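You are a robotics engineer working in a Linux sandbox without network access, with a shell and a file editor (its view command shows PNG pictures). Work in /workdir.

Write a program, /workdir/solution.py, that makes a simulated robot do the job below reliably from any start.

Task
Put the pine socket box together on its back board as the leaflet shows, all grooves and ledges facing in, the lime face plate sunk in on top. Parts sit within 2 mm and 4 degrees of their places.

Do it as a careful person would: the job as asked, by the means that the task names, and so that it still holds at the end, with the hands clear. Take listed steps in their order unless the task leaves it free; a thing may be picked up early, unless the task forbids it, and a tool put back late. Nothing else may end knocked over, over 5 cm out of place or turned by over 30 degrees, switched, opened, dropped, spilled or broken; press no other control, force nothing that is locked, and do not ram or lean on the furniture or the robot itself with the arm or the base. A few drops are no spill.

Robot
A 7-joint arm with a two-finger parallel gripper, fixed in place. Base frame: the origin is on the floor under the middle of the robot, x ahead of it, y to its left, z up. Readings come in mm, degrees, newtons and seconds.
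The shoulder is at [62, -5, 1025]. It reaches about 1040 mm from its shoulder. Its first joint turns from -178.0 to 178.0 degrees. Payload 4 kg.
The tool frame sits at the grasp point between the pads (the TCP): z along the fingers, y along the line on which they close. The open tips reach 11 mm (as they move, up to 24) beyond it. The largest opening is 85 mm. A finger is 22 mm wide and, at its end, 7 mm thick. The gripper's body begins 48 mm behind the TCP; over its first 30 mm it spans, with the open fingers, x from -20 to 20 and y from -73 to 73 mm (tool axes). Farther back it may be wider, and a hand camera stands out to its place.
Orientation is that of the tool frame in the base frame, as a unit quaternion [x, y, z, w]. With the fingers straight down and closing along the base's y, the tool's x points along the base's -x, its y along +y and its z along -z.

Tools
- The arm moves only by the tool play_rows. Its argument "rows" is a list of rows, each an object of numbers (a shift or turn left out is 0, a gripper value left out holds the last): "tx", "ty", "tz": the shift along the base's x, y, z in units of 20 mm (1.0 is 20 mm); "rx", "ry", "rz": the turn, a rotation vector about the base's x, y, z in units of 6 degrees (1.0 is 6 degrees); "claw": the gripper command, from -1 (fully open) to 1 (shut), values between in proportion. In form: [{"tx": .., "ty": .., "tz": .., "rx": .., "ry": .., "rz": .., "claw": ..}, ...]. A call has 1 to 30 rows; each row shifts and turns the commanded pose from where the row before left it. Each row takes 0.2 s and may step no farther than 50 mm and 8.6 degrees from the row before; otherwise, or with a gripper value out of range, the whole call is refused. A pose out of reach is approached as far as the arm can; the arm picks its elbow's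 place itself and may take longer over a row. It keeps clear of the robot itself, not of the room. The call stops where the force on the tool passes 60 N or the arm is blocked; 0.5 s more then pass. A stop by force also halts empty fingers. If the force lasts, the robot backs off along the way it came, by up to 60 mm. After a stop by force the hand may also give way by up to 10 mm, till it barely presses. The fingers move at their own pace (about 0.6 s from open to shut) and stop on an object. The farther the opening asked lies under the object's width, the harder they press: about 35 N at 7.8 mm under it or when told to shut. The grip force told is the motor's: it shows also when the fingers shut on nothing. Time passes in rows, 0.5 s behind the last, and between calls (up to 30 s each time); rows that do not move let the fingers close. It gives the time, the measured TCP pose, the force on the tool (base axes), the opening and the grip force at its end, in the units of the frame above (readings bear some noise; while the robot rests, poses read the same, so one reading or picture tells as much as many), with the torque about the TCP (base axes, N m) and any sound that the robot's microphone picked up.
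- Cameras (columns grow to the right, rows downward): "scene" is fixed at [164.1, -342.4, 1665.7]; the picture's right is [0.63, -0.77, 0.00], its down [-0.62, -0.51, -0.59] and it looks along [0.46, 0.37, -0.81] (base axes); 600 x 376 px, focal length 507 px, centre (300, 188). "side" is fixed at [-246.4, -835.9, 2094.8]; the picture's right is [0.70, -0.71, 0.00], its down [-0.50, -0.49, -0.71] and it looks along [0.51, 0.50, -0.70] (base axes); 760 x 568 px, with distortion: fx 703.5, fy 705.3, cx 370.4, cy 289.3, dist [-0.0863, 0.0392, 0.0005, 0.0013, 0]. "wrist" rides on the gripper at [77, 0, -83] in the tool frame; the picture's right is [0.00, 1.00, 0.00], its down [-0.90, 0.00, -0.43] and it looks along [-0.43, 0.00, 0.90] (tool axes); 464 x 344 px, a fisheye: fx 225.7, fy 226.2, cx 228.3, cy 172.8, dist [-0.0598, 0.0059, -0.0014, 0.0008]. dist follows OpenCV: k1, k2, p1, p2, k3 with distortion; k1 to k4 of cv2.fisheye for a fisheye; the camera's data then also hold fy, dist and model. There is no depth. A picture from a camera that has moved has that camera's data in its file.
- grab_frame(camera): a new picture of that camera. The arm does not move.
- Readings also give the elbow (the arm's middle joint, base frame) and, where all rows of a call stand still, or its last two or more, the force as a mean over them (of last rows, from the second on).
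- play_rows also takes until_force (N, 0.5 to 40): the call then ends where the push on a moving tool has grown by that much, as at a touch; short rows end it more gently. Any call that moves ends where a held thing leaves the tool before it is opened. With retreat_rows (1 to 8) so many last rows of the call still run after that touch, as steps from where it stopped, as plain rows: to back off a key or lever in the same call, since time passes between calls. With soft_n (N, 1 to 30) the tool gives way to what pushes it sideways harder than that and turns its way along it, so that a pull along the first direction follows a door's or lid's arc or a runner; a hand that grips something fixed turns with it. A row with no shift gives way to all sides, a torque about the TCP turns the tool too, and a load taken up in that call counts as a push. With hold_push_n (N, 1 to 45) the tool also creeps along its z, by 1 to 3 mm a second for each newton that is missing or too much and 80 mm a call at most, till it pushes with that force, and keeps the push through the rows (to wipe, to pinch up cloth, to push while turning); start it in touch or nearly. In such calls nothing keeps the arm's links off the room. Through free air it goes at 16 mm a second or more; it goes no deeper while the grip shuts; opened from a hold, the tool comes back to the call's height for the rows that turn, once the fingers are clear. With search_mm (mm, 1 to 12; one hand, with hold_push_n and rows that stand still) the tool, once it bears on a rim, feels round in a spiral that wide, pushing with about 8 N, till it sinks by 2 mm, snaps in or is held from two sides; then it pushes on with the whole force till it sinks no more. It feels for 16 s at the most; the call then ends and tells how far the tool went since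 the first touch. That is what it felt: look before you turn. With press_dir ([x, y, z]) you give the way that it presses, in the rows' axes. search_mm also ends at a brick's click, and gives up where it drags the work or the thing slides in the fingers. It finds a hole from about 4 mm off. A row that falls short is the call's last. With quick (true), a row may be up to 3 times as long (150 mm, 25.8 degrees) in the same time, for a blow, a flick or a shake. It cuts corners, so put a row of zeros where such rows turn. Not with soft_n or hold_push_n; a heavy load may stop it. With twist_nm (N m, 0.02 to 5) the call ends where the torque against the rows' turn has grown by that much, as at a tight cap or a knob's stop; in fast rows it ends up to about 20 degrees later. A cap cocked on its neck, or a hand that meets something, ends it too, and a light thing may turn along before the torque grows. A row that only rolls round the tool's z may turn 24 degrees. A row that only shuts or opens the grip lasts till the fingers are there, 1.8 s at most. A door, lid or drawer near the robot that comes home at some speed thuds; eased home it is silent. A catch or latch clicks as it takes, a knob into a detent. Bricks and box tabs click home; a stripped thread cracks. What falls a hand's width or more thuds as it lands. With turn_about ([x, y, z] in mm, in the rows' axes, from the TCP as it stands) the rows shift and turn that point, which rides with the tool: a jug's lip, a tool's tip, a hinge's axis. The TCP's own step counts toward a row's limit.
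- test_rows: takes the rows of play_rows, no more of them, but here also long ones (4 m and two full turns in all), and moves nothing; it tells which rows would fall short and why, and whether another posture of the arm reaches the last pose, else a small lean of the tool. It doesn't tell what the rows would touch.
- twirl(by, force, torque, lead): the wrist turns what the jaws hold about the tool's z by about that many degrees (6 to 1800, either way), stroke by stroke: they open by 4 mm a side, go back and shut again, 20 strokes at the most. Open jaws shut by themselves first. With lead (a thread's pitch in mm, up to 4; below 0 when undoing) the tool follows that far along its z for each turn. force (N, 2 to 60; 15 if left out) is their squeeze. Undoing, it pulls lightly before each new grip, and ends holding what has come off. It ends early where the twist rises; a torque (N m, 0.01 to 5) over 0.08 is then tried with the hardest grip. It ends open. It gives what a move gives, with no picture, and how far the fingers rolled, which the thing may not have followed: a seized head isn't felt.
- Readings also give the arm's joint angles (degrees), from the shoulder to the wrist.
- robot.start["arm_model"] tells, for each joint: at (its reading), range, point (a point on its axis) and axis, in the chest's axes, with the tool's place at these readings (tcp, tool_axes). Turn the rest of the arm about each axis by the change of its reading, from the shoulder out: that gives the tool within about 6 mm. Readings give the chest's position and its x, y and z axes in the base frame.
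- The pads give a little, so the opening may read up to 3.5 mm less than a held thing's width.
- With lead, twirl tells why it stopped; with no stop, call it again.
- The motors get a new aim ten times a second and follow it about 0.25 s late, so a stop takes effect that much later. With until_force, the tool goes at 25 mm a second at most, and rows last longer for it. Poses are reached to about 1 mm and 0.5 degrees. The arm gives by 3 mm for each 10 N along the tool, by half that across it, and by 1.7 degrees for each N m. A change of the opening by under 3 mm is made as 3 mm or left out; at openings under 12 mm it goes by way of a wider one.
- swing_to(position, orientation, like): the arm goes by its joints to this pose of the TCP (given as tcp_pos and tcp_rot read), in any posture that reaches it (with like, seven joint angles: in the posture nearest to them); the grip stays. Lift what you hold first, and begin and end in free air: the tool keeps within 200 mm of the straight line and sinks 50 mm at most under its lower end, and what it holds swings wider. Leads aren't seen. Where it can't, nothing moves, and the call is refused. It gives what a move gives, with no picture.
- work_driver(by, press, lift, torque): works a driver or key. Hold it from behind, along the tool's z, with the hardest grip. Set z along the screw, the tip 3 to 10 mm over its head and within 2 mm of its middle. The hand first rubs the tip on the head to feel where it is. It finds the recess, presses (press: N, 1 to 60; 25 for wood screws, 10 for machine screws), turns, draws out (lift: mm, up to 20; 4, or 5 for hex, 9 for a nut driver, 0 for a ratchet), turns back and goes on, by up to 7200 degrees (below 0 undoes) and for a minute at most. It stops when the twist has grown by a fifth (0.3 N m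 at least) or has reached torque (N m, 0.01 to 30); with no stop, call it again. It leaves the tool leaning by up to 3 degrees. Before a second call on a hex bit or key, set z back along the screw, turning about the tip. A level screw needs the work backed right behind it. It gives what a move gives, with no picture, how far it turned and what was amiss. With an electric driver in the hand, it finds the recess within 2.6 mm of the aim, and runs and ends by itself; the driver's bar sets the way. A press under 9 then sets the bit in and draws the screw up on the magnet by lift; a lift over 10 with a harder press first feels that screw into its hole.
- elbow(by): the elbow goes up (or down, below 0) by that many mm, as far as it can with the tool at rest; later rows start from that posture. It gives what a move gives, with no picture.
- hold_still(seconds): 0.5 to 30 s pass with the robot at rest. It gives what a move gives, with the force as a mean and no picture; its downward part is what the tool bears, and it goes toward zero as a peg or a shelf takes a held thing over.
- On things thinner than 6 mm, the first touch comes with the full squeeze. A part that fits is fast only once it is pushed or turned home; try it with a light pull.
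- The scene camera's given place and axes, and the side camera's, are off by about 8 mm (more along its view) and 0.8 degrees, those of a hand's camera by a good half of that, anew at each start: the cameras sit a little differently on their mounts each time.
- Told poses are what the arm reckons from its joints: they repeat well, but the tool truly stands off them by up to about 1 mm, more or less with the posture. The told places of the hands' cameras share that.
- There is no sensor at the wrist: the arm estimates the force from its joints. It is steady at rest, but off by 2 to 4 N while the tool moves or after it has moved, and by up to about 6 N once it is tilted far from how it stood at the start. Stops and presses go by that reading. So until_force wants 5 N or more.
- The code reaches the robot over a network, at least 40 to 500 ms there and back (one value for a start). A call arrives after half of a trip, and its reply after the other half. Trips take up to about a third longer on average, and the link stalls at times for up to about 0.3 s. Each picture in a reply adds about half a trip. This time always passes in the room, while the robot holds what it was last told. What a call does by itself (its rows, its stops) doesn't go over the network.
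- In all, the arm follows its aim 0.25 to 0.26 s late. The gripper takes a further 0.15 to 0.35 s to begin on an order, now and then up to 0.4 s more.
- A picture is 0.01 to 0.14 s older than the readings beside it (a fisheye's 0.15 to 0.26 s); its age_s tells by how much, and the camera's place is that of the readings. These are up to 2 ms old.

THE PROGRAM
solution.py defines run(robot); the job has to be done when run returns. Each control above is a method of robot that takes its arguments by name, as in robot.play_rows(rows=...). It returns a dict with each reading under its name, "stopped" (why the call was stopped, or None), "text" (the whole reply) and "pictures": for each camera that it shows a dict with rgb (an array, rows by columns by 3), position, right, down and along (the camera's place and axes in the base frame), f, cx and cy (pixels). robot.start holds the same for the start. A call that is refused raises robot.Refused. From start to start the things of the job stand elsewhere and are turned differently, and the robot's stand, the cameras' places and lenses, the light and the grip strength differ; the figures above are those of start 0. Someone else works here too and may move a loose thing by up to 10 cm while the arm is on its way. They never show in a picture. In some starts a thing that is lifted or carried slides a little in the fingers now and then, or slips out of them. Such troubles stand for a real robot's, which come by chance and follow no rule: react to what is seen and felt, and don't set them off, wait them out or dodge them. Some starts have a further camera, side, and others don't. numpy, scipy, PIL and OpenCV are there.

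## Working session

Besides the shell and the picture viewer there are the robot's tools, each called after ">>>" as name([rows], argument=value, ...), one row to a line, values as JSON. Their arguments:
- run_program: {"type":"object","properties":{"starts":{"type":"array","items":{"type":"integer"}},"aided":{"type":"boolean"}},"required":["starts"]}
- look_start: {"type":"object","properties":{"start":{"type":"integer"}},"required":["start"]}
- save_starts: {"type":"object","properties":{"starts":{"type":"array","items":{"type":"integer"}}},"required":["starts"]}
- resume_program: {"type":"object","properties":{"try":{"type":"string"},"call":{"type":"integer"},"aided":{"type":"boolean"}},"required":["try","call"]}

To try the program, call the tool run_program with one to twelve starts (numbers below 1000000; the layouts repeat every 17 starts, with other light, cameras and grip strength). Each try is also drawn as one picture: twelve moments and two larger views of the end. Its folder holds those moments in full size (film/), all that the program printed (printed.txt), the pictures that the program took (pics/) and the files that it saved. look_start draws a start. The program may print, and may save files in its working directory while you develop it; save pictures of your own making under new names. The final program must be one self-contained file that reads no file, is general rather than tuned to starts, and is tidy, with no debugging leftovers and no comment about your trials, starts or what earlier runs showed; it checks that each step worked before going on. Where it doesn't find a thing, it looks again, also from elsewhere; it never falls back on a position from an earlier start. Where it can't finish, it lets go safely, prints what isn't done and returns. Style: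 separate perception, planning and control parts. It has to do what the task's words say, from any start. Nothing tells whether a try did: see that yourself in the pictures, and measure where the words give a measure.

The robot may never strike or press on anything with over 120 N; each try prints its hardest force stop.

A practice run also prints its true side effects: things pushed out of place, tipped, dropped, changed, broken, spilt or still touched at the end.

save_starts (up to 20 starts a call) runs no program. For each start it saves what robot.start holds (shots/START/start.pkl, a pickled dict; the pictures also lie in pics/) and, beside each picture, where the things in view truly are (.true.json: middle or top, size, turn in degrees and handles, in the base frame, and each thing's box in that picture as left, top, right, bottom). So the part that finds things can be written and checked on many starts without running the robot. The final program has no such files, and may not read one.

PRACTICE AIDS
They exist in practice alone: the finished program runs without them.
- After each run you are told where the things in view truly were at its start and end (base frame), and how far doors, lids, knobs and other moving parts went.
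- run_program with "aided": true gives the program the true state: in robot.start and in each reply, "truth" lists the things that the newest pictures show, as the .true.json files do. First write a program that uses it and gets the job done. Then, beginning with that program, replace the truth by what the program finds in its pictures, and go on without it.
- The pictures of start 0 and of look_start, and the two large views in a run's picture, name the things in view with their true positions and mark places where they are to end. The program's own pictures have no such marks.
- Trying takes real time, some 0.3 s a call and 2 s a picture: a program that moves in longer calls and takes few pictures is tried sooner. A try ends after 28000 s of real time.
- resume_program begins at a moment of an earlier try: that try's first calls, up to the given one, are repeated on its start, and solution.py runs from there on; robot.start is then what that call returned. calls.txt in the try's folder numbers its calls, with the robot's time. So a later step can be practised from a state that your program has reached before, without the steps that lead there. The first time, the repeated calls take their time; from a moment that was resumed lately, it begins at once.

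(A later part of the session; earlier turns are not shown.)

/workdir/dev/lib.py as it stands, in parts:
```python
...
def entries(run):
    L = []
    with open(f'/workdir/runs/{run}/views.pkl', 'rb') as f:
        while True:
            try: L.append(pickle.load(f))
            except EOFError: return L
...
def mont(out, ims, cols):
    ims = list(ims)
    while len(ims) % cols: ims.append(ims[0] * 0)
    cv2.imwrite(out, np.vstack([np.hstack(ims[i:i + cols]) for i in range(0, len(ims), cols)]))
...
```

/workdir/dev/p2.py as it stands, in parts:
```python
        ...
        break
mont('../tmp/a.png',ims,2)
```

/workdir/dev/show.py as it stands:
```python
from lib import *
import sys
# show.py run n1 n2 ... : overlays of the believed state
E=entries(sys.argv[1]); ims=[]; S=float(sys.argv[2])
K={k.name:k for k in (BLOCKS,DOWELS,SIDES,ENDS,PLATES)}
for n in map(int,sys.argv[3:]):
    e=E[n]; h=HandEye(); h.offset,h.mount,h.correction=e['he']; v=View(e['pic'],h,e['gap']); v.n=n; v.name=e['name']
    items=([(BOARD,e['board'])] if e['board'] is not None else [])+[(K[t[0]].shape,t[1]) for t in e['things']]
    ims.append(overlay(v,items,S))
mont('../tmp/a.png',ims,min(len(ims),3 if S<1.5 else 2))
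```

```bash
cd /workdir; ls runs/027_start72 | head -20; awk '/MOUNT dowel/{p=1} p' runs/027_start72/log.txt | cut -c1-220 | head -130
```

```text
calls.txt
film
film.png
hunts.pkl
log.txt
pics
printed.txt
q.txt
solution.py
v000_survey.jpg
v001_survey.jpg
v002_survey.jpg
v003_survey.jpg
v004_survey.jpg
v005_survey.jpg
v006_survey.jpg
v007_survey.jpg
v008_survey.jpg
v009_survey.jpg
v010_survey.jpg
MOUNT dowel #64 t=153 q=[ 50.  54.  -1.  47.  17.  67. -55.]
    find dowel block z745 v16x1 0.88@[563.5  54.6  90.4]
  spot dowel block True moved [ 0.05 -0.04 -0.   -0.02] 
    find dowel block z745 v17x1 0.88@[563.2  54.9  90.3]
  spot dowel block True moved [ 0.24  0.24 -0.   -0.13] 
  pick #71 cost 0.1 w6/24 low False final True at [ 563.5    -5.13  782.38 -179.73   -0.     -0.  ]
    #73 t=202 5 {'until_force': 8} p=[564.   -5.8 785.5] F=[-3.   0.   0.8] gap=24.1  
  home_in err [ 0.23  0.11 -0.04] [-0.2   0.03 -0.18]
  hold v18 [ 0.28  0.04 -0.   -0.   -0.04 -0.  ] 0.51/24 [ 0.01  0.16 -0.93 -0.   -0.04 -0.  ] 0.55/29 
  hold v19 [ 0.05  0.04 -0.   -0.01 -0.01 -0.  ] 0.54/25 [-0.02  0.21 -1.29 -0.   -0.04 -0.  ] 0.60/28 
  box [ 0.33  0.03  0.   -0.03] 0.94/153
  hold v20 [-1.09  0.18 -0.   -0.   -0.01 -0.  ] 0.61/29 [ -0.02   0.59 -10.13   0.01   0.01   0.  ] 0.57/35 
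  box [ 0.01 -0.08  0.    0.  ] 0.91/140
  home_in err [-0.27 -0.16  0.19] [0.16 0.59 0.53]
    #91 t=231 10 {'until_force': 5} p=[636.1  86.4 788.5] F=[-2.8  1.9  0.4] gap=5.9  
    #92 t=233 8 {'until_force': 6} p=[636.3  86.4 784.3] F=[-3.7  0.7  0.9] gap=5.9 stopped in row 7: the force on the tool changed by as much as was asked; the commanded pose now lies on the ro 
  down 0.0 [-0.18 -0.05  0.03  0.19  0.32 -0.  ]
  lower True [-0.18 -0.05  0.03  0.19  0.32 -0.  ]
  release [59.87 32.87  6.03 30.19  0.32 -0.  ] [-3.7  0.7  0.9]
  seated True v21 [ 0.76 -0.03 -0.01  1.24  0.68  0.  ] 0.74/44 0.76/42 
MOUNT dowel #98 t=241 q=[ 13.  47.   9.  72.  -7.  61. -64.]
    find dowel block z745 v22x1 0.72@[563.4  54.9  90.3]
  spot dowel block True moved [ 0.02 -0.15  0.    0.03] 
    find dowel block z745 v23x1 0.84@[564.   55.   90.2]
  spot dowel block True moved [ 0.1  -0.65  0.   -0.06] 
  pick #104 cost 0.1 w6/24 low False final True at [564.09  34.98 782.38 120.24  -0.    -0.  ]
    #106 t=255 5 {'until_force': 8} p=[564.6  35.  786.3] F=[-2.   1.5  0. ] gap=24.1  
  home_in err [-0.05  0.16  0.27] [ 0.31 -0.18 -0.68]
  hold v24 [-0.45  0.2  -0.   -0.   -0.05 -0.  ] 0.56/24 [-0.    0.14 -0.65 -0.   -0.04 -0.  ] 0.58/24 
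  hold v25 [ 0.9  -0.22  0.    0.    0.03  0.  ] 0.53/25 [ 0.   -0.14  1.87  0.    0.06  0.  ] 0.64/24 
  box [-0.3  -0.16 -0.   -0.11] 0.92/189
  hold v26 [ 0.04 -0.13  0.    0.    0.02 -0.  ] 0.56/24 [ 0.01  0.03 -6.71  0.    0.03  0.  ] 0.49/27 
  box [ 0.03 -0.18  0.    0.01] 0.90/173
  home_in err [ 0.03 -0.02 -0.12] [ 0.24  0.3  -0.14]
    #126 t=288 10 {'until_force': 5} p=[636.6 -35.2 786. ] F=[-3.4 -0.6  1.4] gap=5.9  
    #127 t=290 8 {'until_force': 6} p=[636.8 -34.9 784.1] F=[-1.7 -0.6  1.2] gap=5.9 stopped in row 6: the force on the tool changed by as much as was asked; the commanded pose now lies on the ro 
  down 2.0 [ 0.04  0.31  1.96 -0.12  0.03 -0.  ]
  lower True [ 0.04  0.31  1.96 -0.12  0.03 -0.  ]
  release [-60.19  32.76   7.96 149.88   0.03  -0.  ] [-1.7 -0.6  1.2]
  seated True v27 [-0.78  0.07 -0.22  1.14 -0.77 -0.01] 0.83/44 0.83/42 
MOUNT dowel #133 t=298 q=[-12.  48. -17.  73.  14.  61.  54.]
    find dowel block z745 v28x1 0.82@[563.6  53.9  90.3]
  spot dowel block True moved [-1.07  0.42  0.    0.03] 
    find dowel block z745 v29x1 0.90@[563.6  53.7  90.5]
  spot dowel block True moved [-0.18  0.03  0.    0.23] 
  pick #140 cost 0.1 w6/24 low False final True at [ 563.38   73.73  782.39 -119.5     0.      0.  ]
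    #142 t=314 5 {'until_force': 8} p=[563.6  74.1 786.2] F=[-4.1  1.6  0.8] gap=24.1  
  home_in err [-0.    0.    0.26] [-0.68  0.17 -0.39]
  hold v30 [-0.    0.07 -0.    0.   -0.02 -0.  ] 0.50/24 [ 0.01  0.06 -0.05  0.   -0.02  0.  ] 0.50/24 
  hold v31 [-0.17  0.07 -0.   -0.   -0.04 -0.  ] 0.59/27 [-0.    0.02 -0.27 -0.   -0.03 -0.  ] 0.59/25 
  box [ 0.54 -0.31  0.    0.1 ] 0.91/192
  hold v32 [-0.1   0.09 -0.   -0.    0.01 -0.  ] 0.58/27 [-0.01  0.12 -8.9   0.   -0.    0.  ] 0.40/24 
  box [-0.14  0.01 -0.    0.02] 0.90/181
  home_in err [-0.15 -0.15  0.02] [-0.18  0.8   0.41]
    #163 t=350 10 {'until_force': 5} p=[703.   86.5 788.1] F=[-2.3  1.5  0.5] gap=5.9  
    #164 t=352 8 {'until_force': 6} p=[703.3  86.2 783.8] F=[-2.7  3.   1.7] gap=5.9 stopped in row 8: the force on the tool changed by as much as was asked; the commanded pose now lies on the ro 
  down -0.4 [ 0.15  0.15 -0.39  0.02  0.16 -0.15]
  lower True [ 0.15  0.15 -0.39  0.02  0.16 -0.15]
  release [ 60.21 -32.94   5.61 -29.98   0.16  -0.15] [-2.7  3.   1.7]
  seated True v33 [ 0.26 -0.51 -0.17 -1.24  0.83 -0.01] 0.82/44 0.82/46 
MOUNT dowel #170 t=360 q=[  14.   57.   17.   53.  -14.   72. -120.]
    find dowel block z745 v34x1 0.89@[563.3  54.3  90.6]
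  spot dowel block True moved [ 0.61  0.29 -0.    0.1 ] 
    find dowel block z745 v35x1 0.93@[563.3  54.7  90.7]
  spot dowel block True moved [ 0.35 -0.09 -0.    0.11] 
  pick #176 cost 0.1 w6/24 low False final True at [562.6  114.69 782.39  60.71  -0.     0.  ]
    #178 t=376 5 {'until_force': 8} p=[562.2 114.6 785.8] F=[-0.3 -0.1  2.7] gap=24.1  
  home_in err [-0.1  -0.06 -0.04] [ 0.1  -0.09  0.11]
  hold v36 [ 0.65 -0.13 -0.   -0.   -0.02 -0.  ] 0.47/27 [ 0.01 -0.28 -0.49 -0.   -0.04 -0.  ] 0.47/27 
  hold v37 [ 0.2   0.03 -0.    0.   -0.02  0.  ] 0.52/25 [ 0.03 -0.04 -1.    0.   -0.05  0.  ] 0.48/25 
  box [-0.47 -0.15 -0.   -0.03] 0.86/226
  hold v38 [-0.95 -0.27 -0.   -0.   -0.04 -0.  ] 0.55/25 [ 0.03 -0.22 -9.1  -0.   -0.01  0.  ] 0.65/28 
  box [ 0.13 -0.   -0.   -0.  ] 0.86/208
  home_in err [-0.14  0.29  0.06] [0.11 0.31 0.12]
    #199 t=413 10 {'until_force': 5} p=[702.5 -33.5 797.5] F=[-2.2  0.8  0.2] gap=5.9  
    #200 t=415 8 {'until_force': 6} p=[703.2 -33.3 793.5] F=[-2.1  0.3  2.1] gap=5.9 stopped in row 6: the force on the tool changed by as much as was asked; the commanded pose now lies on the ro 
  down -0.2 [-0.11  0.5  -0.17  0.06 -0.16  0.05]
  lower True [-0.11  0.5  -0.17  0.06 -0.16  0.05]
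  release [ -59.66  -33.38    5.83 -149.94   -0.16    0.05] [-2.1  0.3  2.1]
  seated True v39 [ 0.56  0.82 -0.09 -1.93 -0.67  0.01] 0.61/44 0.56/44 
MOUNT long side #206 t=422 q=[-10.  56. -17.  53.  15.  73. 115.]
    find long side z759 v41x2 0.83@[ 652.9 -168.8  -15. ]
  spot long side True moved [-0.13 -0.4  -0.    0.04] 
    find long side z759 v43x2 0.82@[ 718.4 -242.1    1.6]
  spot long side True moved [ 0.2  -0.05 -0.    0.07] 
    find long side z759 v44x1 0.85@[ 655.3 -169.5  -15. ]
  spot long side True moved [ 0.05 -0.02  0.   -0.07] 
    find long side z759 v45x1 0.84@[ 652.7 -168.9  -14.9]
  spot long side True moved [-0.21 -0.11 -0.    0.09] 
  pick #232 cost 1.0 w14/38 low False final True at [ 667.21 -172.74  783.27  165.06   -0.02    0.  ]
    #234 t=509 5 {'until_force': 8} p=[ 667.2 -172.5  787.2] F=[-1.3  1.1  0.5] gap=38.1  
  home_in err [-0.02 -0.13  0.01] [ 0.29 -0.06  0.43]
  hold v46 [ 0.13 -0.08 -0.04  0.04  0.03 -0.02] 0.85/127 [ 0.16 -0.07 -0.35  0.01 -0.08 -0.02] 0.85/125 
  hold v47 [-0.03 -0.   -0.22  0.08  0.07  0.06] 0.81/125 [ 0.    0.02 -0.66  0.05 -0.01  0.04] 0.80/125 
  box [ 0.23  0.18 -0.    0.09] 0.92/116
  hold v48 [-0.03  0.    0.43  0.07 -0.01 -0.01] 0.79/115 [ 0.01 -0.03 -0.05 -0.04 -0.12 -0.01] 0.81/126 
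  box [-0.4  -0.19  0.    0.  ] 0.87/112
  home_in err [-0.18 -0.07  0.16] [0.01 0.33 0.24]
    #253 t=539 10 {'until_force': 5} p=[636.8  40.8 814.2] F=[-4.6  1.   1.2] gap=14.1  
    #254 t=544 16 {'until_force': 6} p=[637.7  40.5 798.8] F=[-2.   0.6  0.1] gap=14.1 stopped in row 16: the force on the tool changed by as much as was asked; the commanded pose now lies on the r 
  down 0.2 [ 0.12 -0.78  0.25  0.16  0.02 -0.07]
  lower True [ 0.12 -0.78  0.25  0.16  0.02 -0.07]
  release [ 0.12 32.22 20.25  0.16  0.02 -0.07] [-2.   0.6  0.1]
  box [ 0.3   0.3  -0.   -0.08] 0.83/322
  seated True v50 [-0.44 -0.02  0.35  0.26 -0.19  0.2 ] 0.82/611 0.82/611 0.62/508 
MOUNT long side #264 t=559 q=[ 8. 42.  9. 87. -8. 52.  4.]
    find long side z759 v51x1 0.89@[ 718.1 -242.2    1.6]
  spot long side True moved [-0.3  -0.11 -0.   -0.06] 
    find long side z759 v52x1 0.87@[ 718.1 -242.2    1.6]
  spot long side True moved [-0.01  0.04  0.   -0.02] 
  pick #270 cost 1.6 w14/38 low False final True at [ 731.15 -241.81  783.14 -178.43    7.99    0.02]
    #272 t=580 5 {'until_force': 8} p=[ 731.  -241.9  786.5] F=[-1.2 -0.5  1.6] gap=38.1  
  home_in err [-0.12 -0.04  0.38] [ 0.05 -0.39 -1.04]
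  hold v53 [-0.03 -0.08  0.27  0.57 -0.14  0.2 ] 0.83/110 [ 0.09 -0.04 -0.36  0.5  -0.36  0.16] 0.83/109 
  hold v54 [ 0.29  0.05 -0.86 -0.1   0.25 -0.11] 0.84/110 [ 0.38  0.05 -1.37 -0.19  0.06 -0.14] 0.84/110 
  box [ 0.17 -0.2   0.    0.12] 0.82/243
  hold v55 [ 0.03  0.1  -0.15 -0.03 -0.02 -0.09] 0.84/110 [ 0.14  0.11 -0.71 -0.09 -0.22 -0.11] 0.85/110 
  box [ 0.27  0.37 -0.   -0.  ] 0.83/234
  home_in err [-0.11 -0.22 -0.01] [ 0.29 -0.54 -0.24]
    #292 t=613 10 {'until_force': 5} p=[703.9  12.5 816.6] F=[-1.2  0.1  5.4] gap=14.1  
    #293 t=616 10 {'until_force': 5} p=[704.7  12.5 812.3] F=[-1.  -1.1  7.9] gap=14.1  
    #294 t=618 14 {'until_force': 6} p=[705.8  12.7 812.3] F=[-2.4  1.4  3.5] gap=14.1 stopped in row 6: the force on the tool changed by as much as was asked; the commanded pose now lies on the ro 
  down 13.9 [ 0.9   3.19 13.92  0.35 -1.1   0.68]
    #295 t=620 14 {'until_force': 10} p=[706.9  12.2 811.8] F=[-1.9 -0.9  3.1] gap=14.1 stopped in row 8: the force on the tool changed by as much as was asked; the commanded pose now lies on the ro 
  down 13.4 [ 1.43  4.35 13.41  0.78 -1.17  1.05]
    #296 t=624 14 {'until_force': 16} p=[706.1  11.6 797.6] F=[-6.   3.2 13.3] gap=14.1  
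  down -0.6 [ 1.62  3.38 -0.58  0.41 -0.2   0.43]
  lower True [ 1.62  3.38 -0.58  0.41 -0.2   0.43]
  release [  -1.62  -36.38   19.42 -179.59   -0.2     0.43] [-6.   3.2 13.3]
  box [-0.53 -0.24  0.   -0.19] 0.81/704
```

```bash
cd /workdir/dev; python3 show.py 027_start72 2 37 38 39 50; awk '/#296 t=624/{p=1} p' ../runs/027_start72/log.txt | cut -c1-220 | head -80
```

```text
    #296 t=624 14 {'until_force': 16} p=[706.1  11.6 797.6] F=[-6.   3.2 13.3] gap=14.1  
  down -0.6 [ 1.62  3.38 -0.58  0.41 -0.2   0.43]
  lower True [ 1.62  3.38 -0.58  0.41 -0.2   0.43]
  release [  -1.62  -36.38   19.42 -179.59   -0.2     0.43] [-6.   3.2 13.3]
  box [-0.53 -0.24  0.   -0.19] 0.81/704
  seated False v57 [ 0.87  2.37 -1.21 -0.76  0.55  1.17] 0.44/577 0.80/599 0.36/616 
  box [ 0.02 -0.15  0.   -0.02] 0.81/1563
  seated False v59 [1.08 2.17 0.44 0.23 0.25 1.16] 0.81/1349 0.82/1339 0.27/1264 
!! UNSEATED long side
MOUNT long side #316 t=662 q=[  4.  46.  14.  72. -12.  64.  11.]
  SEEK long side #316 v60
    hunt long side v60x4 0.84 [705.26  24.58 774.76 -89.04   0.03   0.32] 
  FOUND [705.26  24.58 774.76 -89.04   0.03   0.32] 
  PRESS [ 0.76  2.18  0.71  1.1  -0.02  0.38]
  box [-0.13  0.22 -0.    0.01] 0.82/455
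  seated False v64 [ 0.85  2.3   0.2   0.08 -0.05  1.11] 0.45/418 0.82/418 0.40/274 
  box [-0.01 -0.15  0.   -0.02] 0.82/1286
  seated False v66 [1.02 2.21 0.43 0.23 0.24 1.15] 0.84/1164 0.84/1156 0.30/1023 
!! UNSEATED long side
MOUNT long side #343 t=733 q=[  5.  49.  14.  74. -12.  58.  11.]
  SEEK long side #343 v67
    hunt long side v67x4 0.80 [705.29  24.49 774.29 -89.04   0.     0.  ] 
  FOUND [705.29  24.49 774.29 -89.04   0.     0.  ] 
  PRESS [ 0.71  2.25  0.28  1.11 -0.06  0.13]
  box [-0.26  0.    0.   -0.01] 0.82/454
  seated False v71 [0.81 2.38 0.05 0.2  0.02 1.16] 0.61/418 0.82/414 0.39/250 
  box [ 0.15  0.12 -0.    0.01] 0.81/1284
  seated False v73 [0.94 2.28 0.5  0.38 0.2  1.15] 0.84/1164 0.84/1164 0.31/971 
!! UNSEATED long side
MOUNT long side #370 t=802 q=[  4.  49.  14.  74. -12.  58.  11.]
  SEEK long side #370 v74
    hunt long side v74x4 0.79 [705.24  24.4  774.3  -89.03   0.     0.  ] 
  FOUND [705.24  24.4  774.3  -89.03   0.     0.  ] 
  spot long side True moved [-0.43  0.03  0.    0.04] 
  spot long side True moved [ 0.57 -0.07 -0.   -0.12] 
  spot long side True moved [ 0.17  0.01 -0.    0.07] 
  pick #398 cost 1.0 w14/38 low False final True at [704.96  39.09 798.48 -89.05  -0.     0.02]
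    #400 t=878 5 {'until_force': 8} p=[704.8  38.4 802.3] F=[-0.9  0.2  1. ] gap=38.5  
  home_in err [-0.08  0.1  -0.06] [ 0.24 -0.29  0.32]
  hold v82 [-0.03  0.02 -0.49 -0.14  0.12  0.06] 0.85/124 [-0.05 -0.01 -0.78 -0.18  0.23  0.05] 0.85/124 
  hold v83 [ 0.    0.06 -0.11  0.29 -0.35  0.01] 0.83/124 [-0.01  0.02 -0.47  0.23 -0.23 -0.  ] 0.83/125 
  box [-0.22  0.02  0.    0.01] 0.88/270
  hold v84 [-0.02 -0.05  0.12 -0.17  0.27 -0.03] 0.85/124 [-0.04 -0.07 -0.15 -0.2   0.38 -0.04] 0.85/124 
  box [ 0.18  0.29 -0.   -0.04] 0.91/253
  home_in err [0.18 0.17 0.14] [ 0.19 -0.54  0.05]
    #418 t=906 10 {'until_force': 5} p=[702.7  39.6 814.7] F=[-1.3  1.8  0.2] gap=14.1  
    #419 t=910 16 {'until_force': 6} p=[703.3  40.3 798.6] F=[-3.5  0.   3.4] gap=14.1 stopped in row 15: the force on the tool changed by as much as was asked; the commanded pose now lies on the r 
  down -0.3 [-0.27  0.67 -0.25  0.06  0.01  0.15]
  lower True [-0.27  0.67 -0.25  0.06  0.01  0.15]
  release [   0.27  -33.67   19.75 -179.94    0.01    0.15] [-3.5  0.   3.4]
  box [ 0.21 -0.3   0.    0.08] 0.86/733
  seated True v86 [ 0.18 -0.4   0.51  0.35 -0.12 -0.08] 0.81/614 0.81/614 0.62/518 
MOUNT end piece #428 t=924 q=[ 14.  41.  20.  82. -15.  60.   9.]
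    find end piece z759 v88x2 0.90@[488.1 303.8 -91.2]
  spot end piece True moved [ 0.43 -0.17 -0.   -0.25] 
    find end piece z759 v90x2 0.90@[493.5 -57.4 -97. ]
  spot end piece True moved [-0.73  0.85  0.    0.22] 
    find end piece z759 v91x1 0.91@[488.1 303.5 -91.7]
  spot end piece True moved [ 0.34 -0.06 -0.   -0.42] 
    find end piece z759 v92x1 0.79@[488.4 303.6 -91.8]
  spot end piece True moved [-0.11  0.27 -0.   -0.17] 
  pick #453 cost 1.2 w12/36 low False final True at [488.35 303.59 783.32 -91.83  -0.     0.  ]
    #455 t=983 5 {'until_force': 8} p=[488.4 303.7 787. ] F=[-2.4 -0.1  2.6] gap=35.9  
  home_in err [ 0.09  0.08 -0.11] [-0.15  0.11  0.28]
  hold v93 [-0.11  0.01  0.79  0.38  0.25 -0.07] 0.82/100 [-0.11  0.01  0.79  0.38  0.25 -0.07] 0.82/100 
  hold v94 [ 0.33 -0.2  -0.38 -0.21 -0.4  -0.18] 0.78/101 [ 0.33 -0.2  -0.38 -0.21 -0.4  -0.18] 0.79/101 
  box [ 0.34  0.58 -0.   -0.12] 0.80/705
  hold v95 [ 0.17  0.02 -0.45  0.06 -0.2   0.06] 0.80/99 [ 0.15  0.02 -0.43  0.05 -0.19  0.06] 0.80/99 
  box [-0.17  0.17 -0.   -0.04] 0.78/666
  home_in err [ 0.12 -0.15 -0.27] [ 0.51 -0.19  0.02]
    #474 t=1016 10 {'until_force': 5} p=[668.8 -66.8 833.7] F=[-2.4  1.5  1.5] gap=11.8  
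    #475 t=1022 28 {'until_force': 6} p=[669.  -66.7 799. ] F=[ 0.1 -0.1  2.1] gap=11.8 stopped in row 28: the force on the tool changed by as much as was asked; the commanded pose now lies on the r 
  down 0.3 [ 0.08 -0.16  0.32 -0.27  0.04 -0.13]
  lower True [ 0.08 -0.16  0.32 -0.27  0.04 -0.13]
  release [-91.84   0.08  20.32  89.73   0.04  -0.13] [ 0.1 -0.1  2.1]
  box [ 0.19 -0.79  0.    0.27] 0.81/1133
  seated True v97 [ 0.42 -0.1   1.43  0.43 -0.29 -0.55] 0.91/246 0.91/246 0.47/217 
MOUNT end piece #484 t=1036 q=[-6. 41.  2. 87. -2. 51. 68.]
    find end piece z759 v98x1 0.85@[494.  -57.2 -97. ]
  spot end piece True moved [-0.29  0.43  0.    0.03] 
```

View /workdir/tmp/a.png

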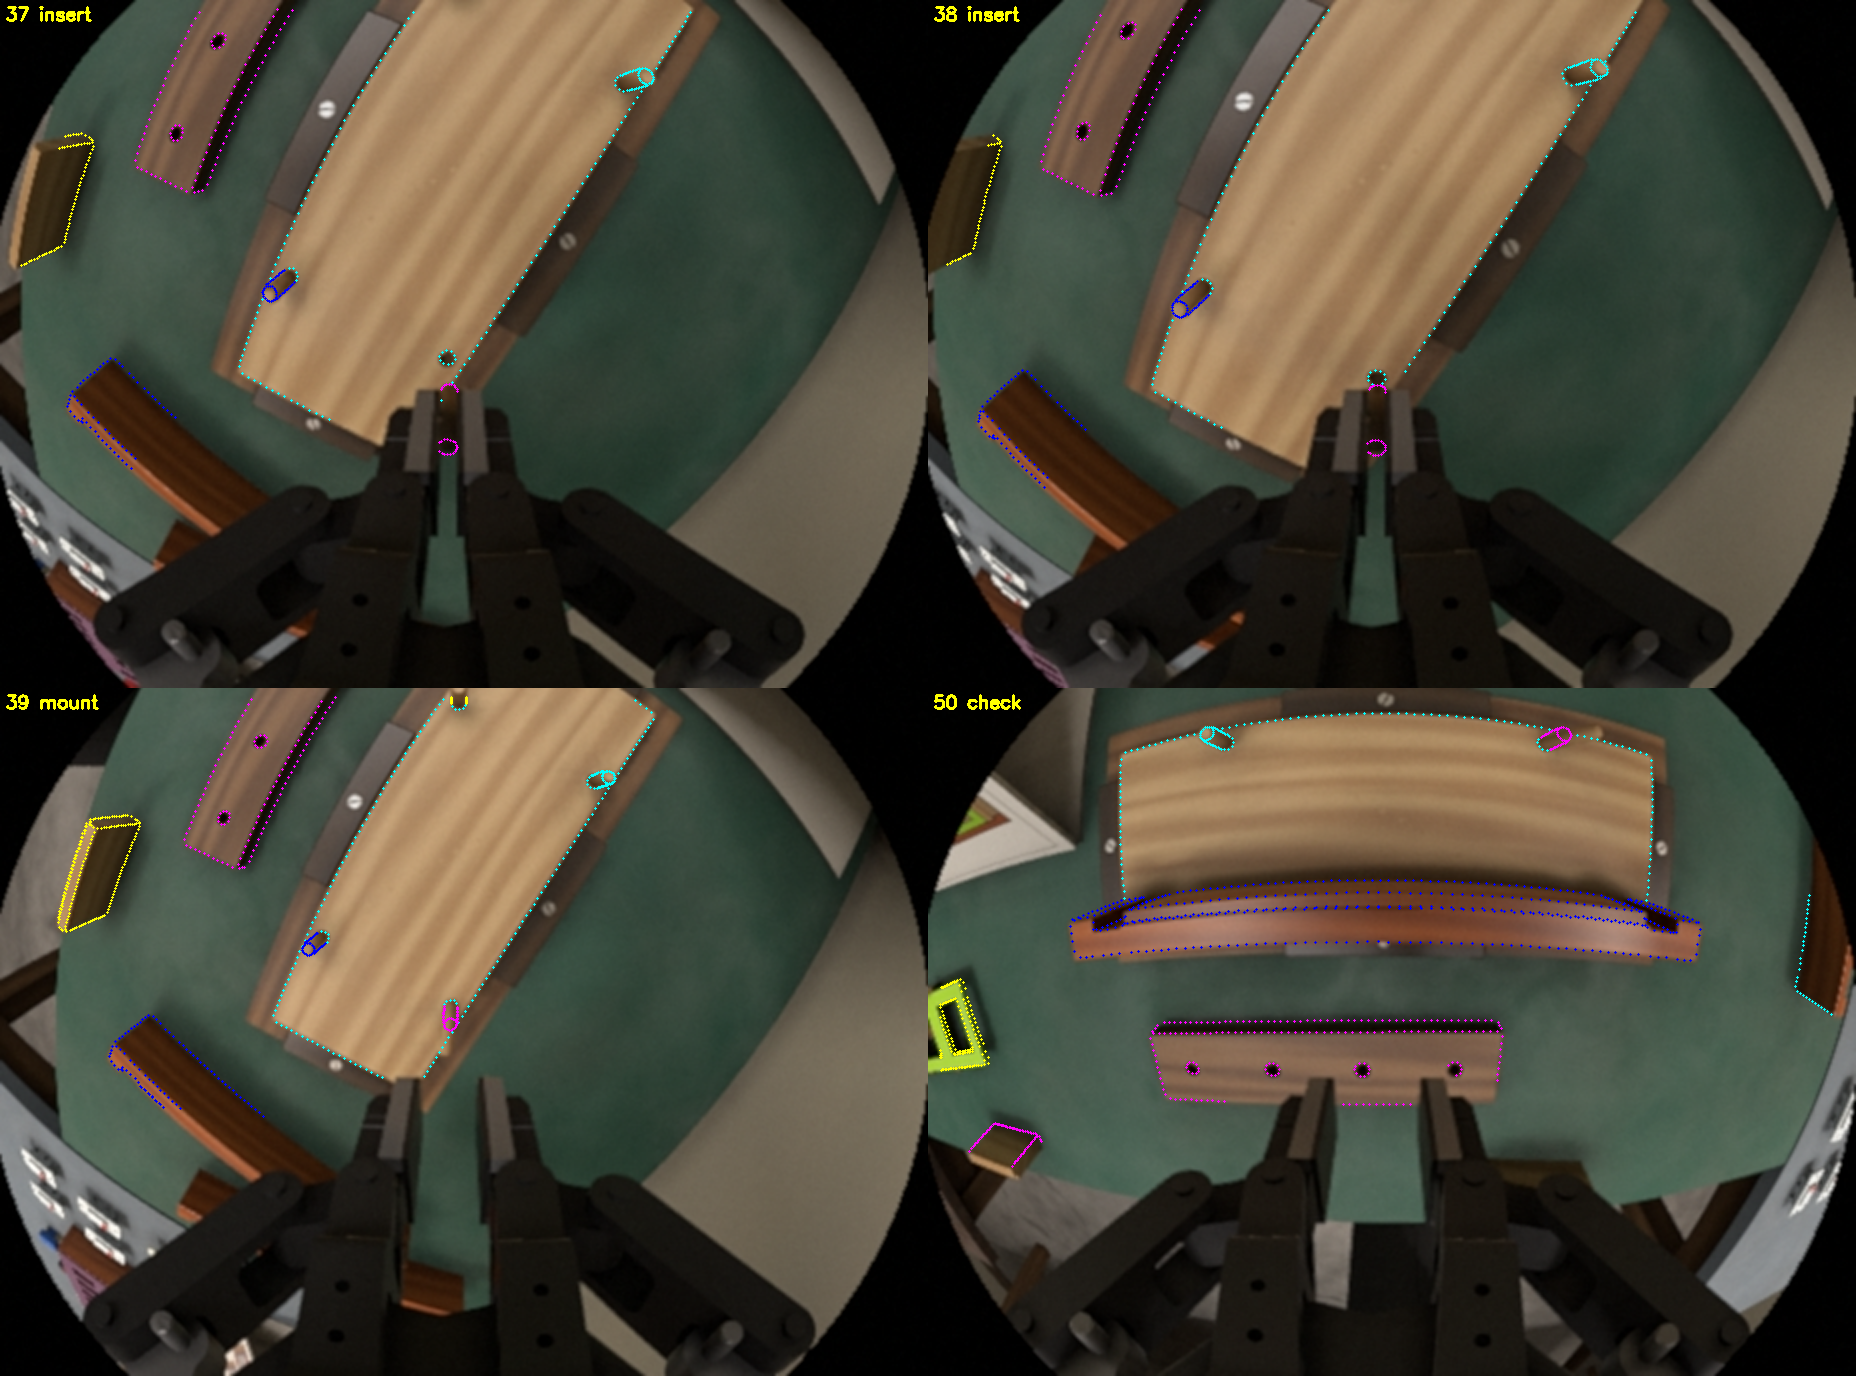

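```bash
cd /workdir/dev; cat > z.py <<'E'
from lib import *
import sys
# z.py run n:cx,cy ... raw zooms
E=entries(sys.argv[1]); ims=[]
for a in sys.argv[2:]:
    n,c=a.split(':'); x,y=map(int,c.split(',')); im=np.pad(E[int(n)]['pic']['rgb'][:,:,::-1],((40,40),(40,40),(0,0)))[y:y+80,x:x+80]
    im=cv2.resize(im,None,fx=5,fy=5,interpolation=cv2.INTER_CUBIC); cv2.putText(im,n,(5,20),0,.6,(0,255,255),2); ims.append(im)
mont('../tmp/a.png',ims,min(len(ims),4))
E
python3 z.py 027_start72 36:225,205 37:225,205 38:225,205 39:225,170 50:315,28 50:145,28 32:225,205 33:225,170; awk '/MOUNT dowel/{p=1} p' ../runs/027_start75/log.txt | cut -c1-200 | grep -vE "^    find|^  box|home_in|^  spot" | head -150
```

```text
MOUNT dowel #62 t=138 q=[ 46.  42.   5.  70.  13.  54. -49.]
  pick #69 cost 0.1 w6/24 low False final True at [ 560.89 -128.37  783.09  149.97   -0.     -0.  ]
    #71 t=185 5 {'until_force': 8} p=[ 560.7 -127.8  787.1] F=[-0.5  1.6  0. ] gap=24.1  
  hold v18 [-0.11  0.24 -0.   -0.   -0.06 -0.  ] 0.60/27 [-0.01  0.19 -0.51 -0.   -0.05 -0.  ] 0.62/27 
    #80 t=197 12 {} p=[597.  -74.6 843.9] F=[-1.8  0.4  0.9] gap=0.0 stopped in row 6: the held thing left the tool; the commanded pose is now the measured one 
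!! Setback #80 v19 t=197 the dowel has left the fingers
  RECOVER #80 held None gap 0.0 None
MOUNT dowel #81 t=198 q=[ -2.  41.  11.  81.  -8.  59. -30.]
  SEEK dowel #81 v19
    hunt dowel v19x4 0.69 [ 583.72 -101.14  742.8    32.12   90.      0.  ] 
  FOUND [ 583.72 -101.14  742.8  -147.88  -90.      0.  ] 
  pick #102 cost 22.8 w6/24 low True final False at [ 583.82 -100.77  764.49 -145.9    -0.     -0.  ]
    #104 t=254 5 {'until_force': 8} p=[ 584.1 -100.9  767.6] F=[-0.2  0.4  2.7] gap=24.1  
    #108 t=260 8 {'until_force': 5} p=[ 583.6 -100.8  763.9] F=[-1.1  0.6  2.9] gap=24.1 stopped in row 8: the force on the tool changed by as much as was asked; the commanded pose now lies on the ro 
  hold v25 [-0.56  0.27  0.28  0.15 -2.02  0.  ] 0.48/29 [-3.1  -0.15  2.68 -0.12  3.02  0.  ] 0.58/27 
  SETDOWN [ 492.5 -297.5  742.8  135.    90.     0. ]
  hold v26 [-0.89 -0.08  0.38 -0.32 -1.17 -0.  ] 0.55/22 [ 2.93  0.26 -0.05 -0.01  6.94  0.  ] 0.62/24 
  hold v27 [-0.56  0.05 -0.01 -0.34 -0.82 -0.  ] 0.52/24 [ 4.03  0.27 -0.47  0.3   7.92 -0.02] 0.69/28 
    #125 t=283 9 {'until_force': 6} p=[ 497.1 -302.5  765.8] F=[-1.3  0.7  2.1] gap=5.6 stopped in row 6: the force on the tool changed by as much as was asked; the commanded pose now lies on the ro 
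  down 2.4 [-2.38  0.32 -0.72 -0.02  0.1  -0.03]
  release [-221.59  179.72  -11.97 -129.28   89.97 -174.22] [-1.3  0.7  2.1]
  pick #137 cost 11.2 w6/24 low True final True at [ 478.94 -285.42  765.17  -44.68  -45.     -0.  ]
    #139 t=315 5 {'until_force': 8} p=[ 479.2 -285.9  769.7] F=[ 0.6 -0.2  0.1] gap=24.1  
    #143 t=320 8 {'until_force': 5} p=[ 479.3 -285.6  764.7] F=[-0.2  1.1  4.5] gap=24.1  
!! Setback #149 v31 t=327 the dowel has left the fingers
  RECOVER #149 held None gap 0.0 None
    #150 t=328 13 {} p=[ 478.9 -285.7  797.1] F=[ 0.2 -0.4 -2.2] gap=0.0 stopped in row 1: the held thing left the tool; the commanded pose is now the measured one 
MOUNT dowel #150 t=328 q=[-31.  44.  -6. 135. 159.  45.   6.]
  SEEK dowel #150 v31
  RIGHTING [ -6.  50.  35.  83. 171. -48. -70.]
    hunt dowel v31x4 0.66 [ 459.96 -263.64  744.33  -53.69   83.12   -0.  ] 
  FOUND [ 459.96 -263.64  744.33  -53.69   83.12 -180.  ] 
  pick #182 cost 27.6 w30/38 low True final False at [ 459.77 -258.73  763.76 -146.74  -29.86    6.66]
    #185 t=434 5 {'until_force': 8} p=[ 459.3 -259.3  767.4] F=[ 0.2 -1.1  1.8] gap=37.5  
    #189 t=440 8 {'until_force': 5} p=[ 459.7 -259.2  762.8] F=[-0.7 -0.6  1.1] gap=37.5 stopped in row 8: the force on the tool changed by as much as was asked; the commanded pose now lies on the ro 
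  hold v37 [ 1.   -0.49 -0.74 -0.08  0.03 -0.  ] 0.36/48 [-0.64 -3.36 -0.92 -0.35  0.22 -0.  ] 0.42/44 
  SETDOWN [ 492.5 -297.5  742.8  135.    90.     0. ]
  hold v38 [-0.2  -0.77  0.02 -0.24  0.13 -0.  ] 0.38/44 [-3.53 -1.88  0.35  0.1  -0.07  0.01] 0.38/44 
  hold v39 [-0.77 -0.79  0.1   0.09 -0.06 -0.  ] 0.52/44 [-0.05 -1.25  0.19  0.1  -0.07  0.  ] 0.52/44 
    #207 t=466 9 {'until_force': 6} p=[ 496.9 -293.1  763.8] F=[-1.3 -1.   2.6] gap=30.0 stopped in row 7: the force on the tool changed by as much as was asked; the commanded pose now lies on the ro 
  down 1.9 [-1.9   0.34 -0.71  0.06  0.01  0.18]
  release [-222.49  177.    -11.98   93.27   89.91   48.54] [-1.3 -1.   2.6]
  pick #224 cost 11.4 w6/24 low True final True at [ 481.15 -280.61  765.17  -55.35  -45.      0.  ]
    #226 t=510 5 {'until_force': 8} p=[ 481.1 -280.7  769.4] F=[-0.3  0.8  2. ] gap=24.4  
    #230 t=515 8 {'until_force': 5} p=[ 481.1 -280.6  764.4] F=[-1.2  0.6  5.8] gap=24.4  
  hold v43 [-0.2  -0.02  0.06 -0.21  1.92  0.  ] 0.87/25 [ 6.17  0.16  0.28 -0.28 -3.81 -0.01] 0.42/40 
  hold v44 [ 0.37  0.01 -0.49  0.08 -1.6   0.  ] 0.87/25 [-1.08 -0.09 -5.6  -0.17  9.9   0.01] 0.94/22 
  hold v45 [ 0.28  0.05 -0.49  0.06 -0.67  0.  ] 0.86/24 [-0.74  0.18 -2.24  0.41  5.05 -0.02] 0.95/22 
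    #249 t=544 10 {'until_force': 5} p=[638.2 -38.5 788.9] F=[-1.8  1.1  4.7] gap=5.6 stopped in row 10: the force on the tool changed by as much as was asked; the commanded pose now lies on the r 
    #250 t=546 10 {'until_force': 7} p=[638.1 -38.8 788.9] F=[-1.7  1.3  4.9] gap=5.6 stopped in row 7: the force on the tool changed by as much as was asked; the commanded pose now lies on the ro 
  lower False [-1.03 -0.25  9.    0.   -0.15  0.08]
  hold v46 [-1.43  0.08  0.26  0.4   4.8  -0.01] 0.83/22 [-0.3   0.07 -3.83  0.41  6.04 -0.02] 0.82/22 
    #258 t=557 10 {'until_force': 5} p=[638.6 -38.1 787.2] F=[-2.   0.4  5.8] gap=5.6 stopped in row 8: the force on the tool changed by as much as was asked; the commanded pose now lies on the ro 
    #259 t=560 10 {'until_force': 7} p=[638.9 -38.4 787.1] F=[-2.   0.8  5.6] gap=5.6 stopped in row 8: the force on the tool changed by as much as was asked; the commanded pose now lies on the ro 
  lower False [-0.21 -0.75  9.    0.18  0.04 -0.06]
  hold v47 [-0.42 -0.13  0.13 -0.18  1.44  0.  ] 0.65/22 [-0.66  0.19 -9.2  -0.08 -4.74 -0.  ] 0.50/16 
    #267 t=571 10 {'until_force': 5} p=[637.8 -37.3 786.7] F=[-1.7  1.3  4.7] gap=5.6 stopped in row 9: the force on the tool changed by as much as was asked; the commanded pose now lies on the ro 
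    #268 t=573 10 {'until_force': 7} p=[638.  -37.7 786.5] F=[-1.5  1.1  4.8] gap=5.6 stopped in row 8: the force on the tool changed by as much as was asked; the commanded pose now lies on the ro 
  lower False [-0.44 -0.32  9.    0.16 -0.38  0.08]
  hold v48 [ 0.46 -0.02  0.09 -0.05 -1.62 -0.  ] 0.74/22 [-1.14  0.05 -8.22  0.06 -0.7  -0.  ] 0.69/23 
    #276 t=584 10 {'until_force': 5} p=[637.9 -38.6 787. ] F=[-1.4  0.3  5.8] gap=5.6 stopped in row 9: the force on the tool changed by as much as was asked; the commanded pose now lies on the ro 
    #277 t=586 10 {'until_force': 7} p=[637.6 -38.9 787. ] F=[-1.9 -0.3  4.8] gap=5.6 stopped in row 7: the force on the tool changed by as much as was asked; the commanded pose now lies on the ro 
  lower False [-0.42 -0.59  9.   -0.3  -0.15 -0.43]
  hold v49 [ 0.24 -0.1  -0.05 -0.25 -0.88 -0.  ] 0.64/23 [-2.62  0.15 -6.21 -0.26 -3.79 -0.02] 0.61/28 
    #285 t=597 10 {'until_force': 5} p=[638.6 -37.6 787.4] F=[-0.8  0.1  5.7] gap=5.6 stopped in row 8: the force on the tool changed by as much as was asked; the commanded pose now lies on the ro 
    #286 t=600 10 {'until_force': 7} p=[638.9 -37.8 787.4] F=[-0.5 -0.2  6.1] gap=5.6 stopped in row 7: the force on the tool changed by as much as was asked; the commanded pose now lies on the ro 
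  lower False [-0.2  -0.27  9.    0.1  -0.3   0.19]
  hold v50 [ 0.01 -0.09 -0.07 -0.25  0.05  0.  ] 0.68/22 [-1.5   0.22 -7.67  0.04 -2.27  0.  ] 0.74/24 
    #294 t=611 10 {'until_force': 5} p=[636.9 -37.2 787.7] F=[-2.6 -0.3  4.9] gap=5.6 stopped in row 9: the force on the tool changed by as much as was asked; the commanded pose now lies on the ro 
    #295 t=613 10 {'until_force': 7} p=[637.1 -37.6 787.7] F=[-2.7 -0.1  4.4] gap=5.6 stopped in row 7: the force on the tool changed by as much as was asked; the commanded pose now lies on the ro 
  lower False [-0.44 -0.46  9.   -0.11 -0.07  0.19]
  hold v51 [-0.03  0.07 -0.04  0.31  0.12 -0.  ] 0.82/24 [-1.28 -0.06 -7.58 -0.23 -3.35 -0.01] 0.73/24 
    #303 t=624 10 {'until_force': 5} p=[637.9 -39.3 787.3] F=[-1.9 -0.1  5.9] gap=5.6 stopped in row 9: the force on the tool changed by as much as was asked; the commanded pose now lies on the ro 
    #304 t=626 10 {'until_force': 7} p=[638.4 -39.8 787.2] F=[-2.1  0.6  4.2] gap=5.6 stopped in row 8: the force on the tool changed by as much as was asked; the commanded pose now lies on the ro 
  lower False [-0.91 -0.75  9.    0.05  0.16 -0.13]
  hold v52 [ 0.43 -0.03 -0.08 -0.32 -1.42 -0.  ] 0.66/23 [-0.91  0.28 -9.3   0.24 -1.86  0.  ] 0.77/22 
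    #312 t=638 10 {'until_force': 5} p=[638.3 -34.8 791.9] F=[-2.2  0.2  4.7] gap=5.6  
    #313 t=640 8 {'until_force': 6} p=[639.4 -34.5 788.3] F=[-1.   0.8  5.8] gap=5.6 stopped in row 7: the force on the tool changed by as much as was asked; the commanded pose now lies on the ro 
  down 0.2 [-0.04 -1.04  0.23  0.11 -0.18  0.04]
  lower True [-0.04 -1.04  0.23  0.11 -0.18  0.04]
  release [61.03 31.29  6.23  0.11 -0.18  0.04] [-1.   0.8  5.8]
  seated True v53 [-0.8  -0.45 -0.04  0.8  -0.06  0.01] 0.80/44 0.84/48 
MOUNT dowel #319 t=647 q=[-33.  65. -18.  59. -32.  82. 124.]
  pick #325 cost 0.1 w6/24 low False final True at [541.21 -94.68 783.09 -89.87   0.     0.  ]
    #327 t=660 5 {'until_force': 8} p=[541.3 -94.2 786.7] F=[-1.6 -1.6  2.8] gap=24.1  
  hold v56 [ 0.59  0.22 -0.   -0.   -0.05 -0.  ] 0.58/27 [ 0.02  0.08  0.27  0.   -0.05  0.  ] 0.60/26 
  hold v57 [ 0.35  0.17  0.   -0.01  0.05 -0.  ] 0.70/28 [-0.02  0.1   0.75 -0.    0.06 -0.  ] 0.66/28 
  hold v58 [ 0.27  0.02  0.   -0.    0.02 -0.  ] 0.65/28 [-0.01 -0.25 -8.75 -0.01  0.02  0.  ] 0.52/30 
    #345 t=683 10 {'until_force': 5} p=[ 637.5 -132.7  793.8] F=[-0.7  0.3  2.1] gap=5.9 stopped in row 9: the force on the tool changed by as much as was asked; the commanded pose now lies on the ro 
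    #346 t=685 10 {'until_force': 7} p=[ 637.7 -132.9  793.8] F=[-1.3  0.3  2.1] gap=5.9 stopped in row 7: the force on the tool changed by as much as was asked; the commanded pose now lies on the ro 
  lower False [-0.61  0.18  9.    0.03  0.15 -0.01]
  hold v59 [-0.1   0.15 -0.   -0.    0.01 -0.  ] 0.61/31 [ 0.01 -0.22 -9.51 -0.   -0.01  0.  ] 0.61/35 
    #354 t=697 10 {'until_force': 5} p=[ 637.3 -133.1  794. ] F=[-0.1 -0.9  3.1] gap=5.9 stopped in row 9: the force on the tool changed by as much as was asked; the commanded pose now lies on the ro 
    #355 t=699 10 {'until_force': 7} p=[ 637.  -133.7  785.5] F=[-0.7 -1.   3.4] gap=5.9  
    #356 t=701 6 {'until_force': 6} p=[ 637.5 -133.7  784.9] F=[-1.5 -0.6  3.4] gap=5.9 stopped in row 5: the force on the tool changed by as much as was asked; the commanded pose now lies on the ro 
  down 0.1 [ 0.15  0.3   0.11  0.03 -0.    0.04]
  lower True [ 0.15  0.3   0.11  0.03 -0.    0.04]
  release [-60.28  32.81   6.11 150.03  -0.     0.04] [-1.5 -0.6  3.4]
  seated True v60 [-0.07  0.22 -0.68  0.76 -0.31 -0.01] 0.82/44 0.82/44 
MOUNT dowel #362 t=708 q=[-8. 48. 11. 70. -9. 63. 79.]
  pick #368 cost 0.5 w6/24 low False final True at [ 520.78  -59.96  783.09 -149.8     0.     -0.  ]
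    #370 t=721 5 {'until_force': 8} p=[520.3 -60.2 786.9] F=[-0.2  0.6  2.5] gap=24.1  
  hold v63 [-0.25  0.1  -0.   -0.   -0.05 -0.  ] 0.50/26 [ 0.03  0.08 -0.4  -0.   -0.04 -0.  ] 0.51/26 
  hold v64 [ 0.1  -0.25 -0.   -0.   -0.05 -0.  ] 0.62/26 [-0.02 -0.26  0.08 -0.   -0.04 -0.  ] 0.61/26 
  hold v65 [-0.18  0.09 -0.   -0.   -0.01 -0.  ] 0.62/26 [ 0.03 -0.19 -9.79 -0.   -0.   -0.  ] 0.51/24 
    #390 t=750 10 {'until_force': 5} p=[704.6 -12.5 793.7] F=[-0.8  0.9  3.3] gap=5.9 stopped in row 10: the force on the tool changed by as much as was asked; the commanded pose now lies on the r 
    #391 t=752 10 {'until_force': 7} p=[704.1 -12.8 792.8] F=[-0.8  0.9  3. ] gap=5.9 stopped in row 9: the force on the tool changed by as much as was asked; the commanded pose now lies on the ro 
  lower False [-0.8  -0.29  9.   -0.03 -0.23 -0.03]
  hold v66 [-0.09 -0.22 -0.    0.    0.    0.  ] 0.57/26 [-0.02 -0.2  -0.08  0.   -0.    0.  ] 0.55/27 
    #399 t=764 10 {'until_force': 5} p=[704.3 -12.1 794.1] F=[-1.2  0.3  1.6] gap=5.9 stopped in row 8: the force on the tool changed by as much as was asked; the commanded pose now lies on the ro 
    #400 t=766 10 {'until_force': 7} p=[704.5 -12.  794.1] F=[-1.2  0.2  2. ] gap=5.9 stopped in row 7: the force on the tool changed by as much as was asked; the commanded pose now lies on the ro 
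  lower False [ 1.01 -0.28  9.    0.01 -0.28  0.06]
  hold v67 [ 0.08  0.03  0.   -0.    0.02  0.  ] 0.60/27 [-0.02 -0.08 -9.51 -0.   -0.   -0.  ] 0.52/29 
    #408 t=777 10 {'until_force': 5} p=[704.4 -12.6 789.5] F=[-0.7 -1.2  3.8] gap=5.9  
    #409 t=779 8 {'until_force': 6} p=[704.4 -12.6 785.1] F=[-0.3  0.1  3.8] gap=5.9 stopped in row 7: the force on the tool changed by as much as was asked; the commanded pose now lies on the ro 
  down 0.0 [-0.79 -0.22  0.    0.02  0.31 -0.01]
  lower True [-0.79 -0.22  0.    0.02  0.31 -0.01]
  release [ 59.9  -33.2    6.   -29.98   0.31  -0.01] [-0.3  0.1  3.8]
  seated True v68 [ 0.37 -0.69  0.32 -0.5   0.72 -0.  ] 0.72/46 0.70/42 
MOUNT dowel #415 t=786 q=[   8.   57.   24.   54.  -20.   73. -108.]
  pick #422 cost 0.9 w6/24 low False final True at [501.42 -24.79 783.09  60.08  -0.01  -0.  ]
    #424 t=801 5 {'until_force': 8} p=[501.4 -24.8 786.8] F=[-1.1  0.1  3.3] gap=24.1  
  hold v71 [ 0.12  0.19 -0.   -0.01 -0.02 -0.  ] 0.58/28 [ 0.02  0.18 -0.55 -0.   -0.06 -0.  ] 0.59/27 
  hold v72 [-0.43 -0.09 -0.    0.   -0.06  0.  ] 0.54/26 [-0.   -0.07 -0.63  0.   -0.05  0.  ] 0.59/26 
  hold v73 [ 0.    0.04 -0.    0.   -0.03  0.  ] 0.55/26 [ -0.01   0.17 -11.27   0.    -0.     0.  ] 0.34/26 
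    #446 t=834 10 {'until_force': 5} p=[ 704.4 -134.   788.9] F=[-1.4 -0.3  2.7] gap=5.9  
    #447 t=836 8 {'until_force': 6} p=[ 704.7 -133.5  785.3] F=[-0.6  0.2  3.1] gap=5.9 stopped in row 7: the force on the tool changed by as much as was asked; the commanded pose now lies on the ro 
  down 0.3 [ 0.09  0.55  0.3   0.33 -0.12 -0.01]
  lower True [ 0.09  0.55  0.3   0.33 -0.12 -0.01]
  release [ -59.8   -33.52    6.3  -149.67   -0.12   -0.01] [-0.6  0.2  3.1]
  seated True v74 [-0.1  -0.36 -0.54 -0.42 -0.34  0.  ] 0.63/44 0.59/44 
MOUNT long side #453 t=844 q=[-16.  58. -11.  48.  10.  74. 128.]
  pick #476 cost 1.0 w14/38 low False final True at [ 595.14 -377.54  783.98  176.54    0.      0.  ]
    #478 t=919 5 {'until_force': 8} p=[ 594.7 -377.6  788.2] F=[-0.3 -0.6  2.1] gap=38.1  
  hold v81 [-0.2  -0.11 -0.44  0.25  0.11  0.07] 0.86/117 [-0.11 -0.17 -1.    0.1  -0.12  0.09] 0.86/125 
  hold v82 [ 0.02  0.1  -0.3   0.21 -0.05 -0.05] 0.84/117 [ 0.06  0.08 -0.61  0.15 -0.16 -0.06] 0.84/126 
  hold v83 [-0.03  0.04  0.12  0.1   0.09 -0.01] 0.84/117 [-0.15  0.11  0.84  0.32  0.5  -0.01] 0.85/116 
    #499 t=948 10 {'until_force': 5} p=[637.9 -59.2 815.2] F=[0.4 0.1 2.4] gap=14.0  
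    #500 t=951 16 {'until_force': 6} p=[638.6 -58.8 804.1] F=[-1.  -1.1  2.5] gap=14.0 stopped in row 13: the force on the tool changed by as much as was asked; the commanded pose now lies on the r 
  down 4.3 [ 0.19 -0.84  4.33  0.08 -0.41 -0.01]
    #501 t=954 8 {'until_force': 10} p=[639.  -58.7 803.9] F=[-0.9 -1.5  2.4] gap=14.0 stopped in row 7: the force on the tool changed by as much as was asked; the commanded pose now lies on the ro 
  down 4.1 [ 0.39 -1.31  4.07 -0.08 -0.66 -0.25]
    #502 t=956 8 {'until_force': 16} p=[639.5 -59.3 802.6] F=[-3.6 -1.1 16.2] gap=14.0  
  down 2.8 [-0.32 -1.76  2.83 -0.41 -0.42 -0.33]
  lower True [-0.32 -1.76  2.83 -0.41 -0.42 -0.33]
  release [-0.32 31.24 22.83 -0.41 -0.42 -0.33] [-3.6 -1.1 16.2]
  seated False v85 [ -0.46   1.12   2.92  -0.62  -0.39 179.71] 0.51/615 0.54/613 0.59/516 
  seated True v87 [-0.05  1.22  0.27 -0.03 -0.93 -0.21] 0.45/1197 0.48/1336 0.48/891 
MOUNT long side #518 t=978 q=[-6. 59. 13. 48. -6. 92. 15.]
  pick #524 cost 1.5 w14/38 low False final True at [ 694.01 -282.32  783.98  165.75    0.      0.01]
```

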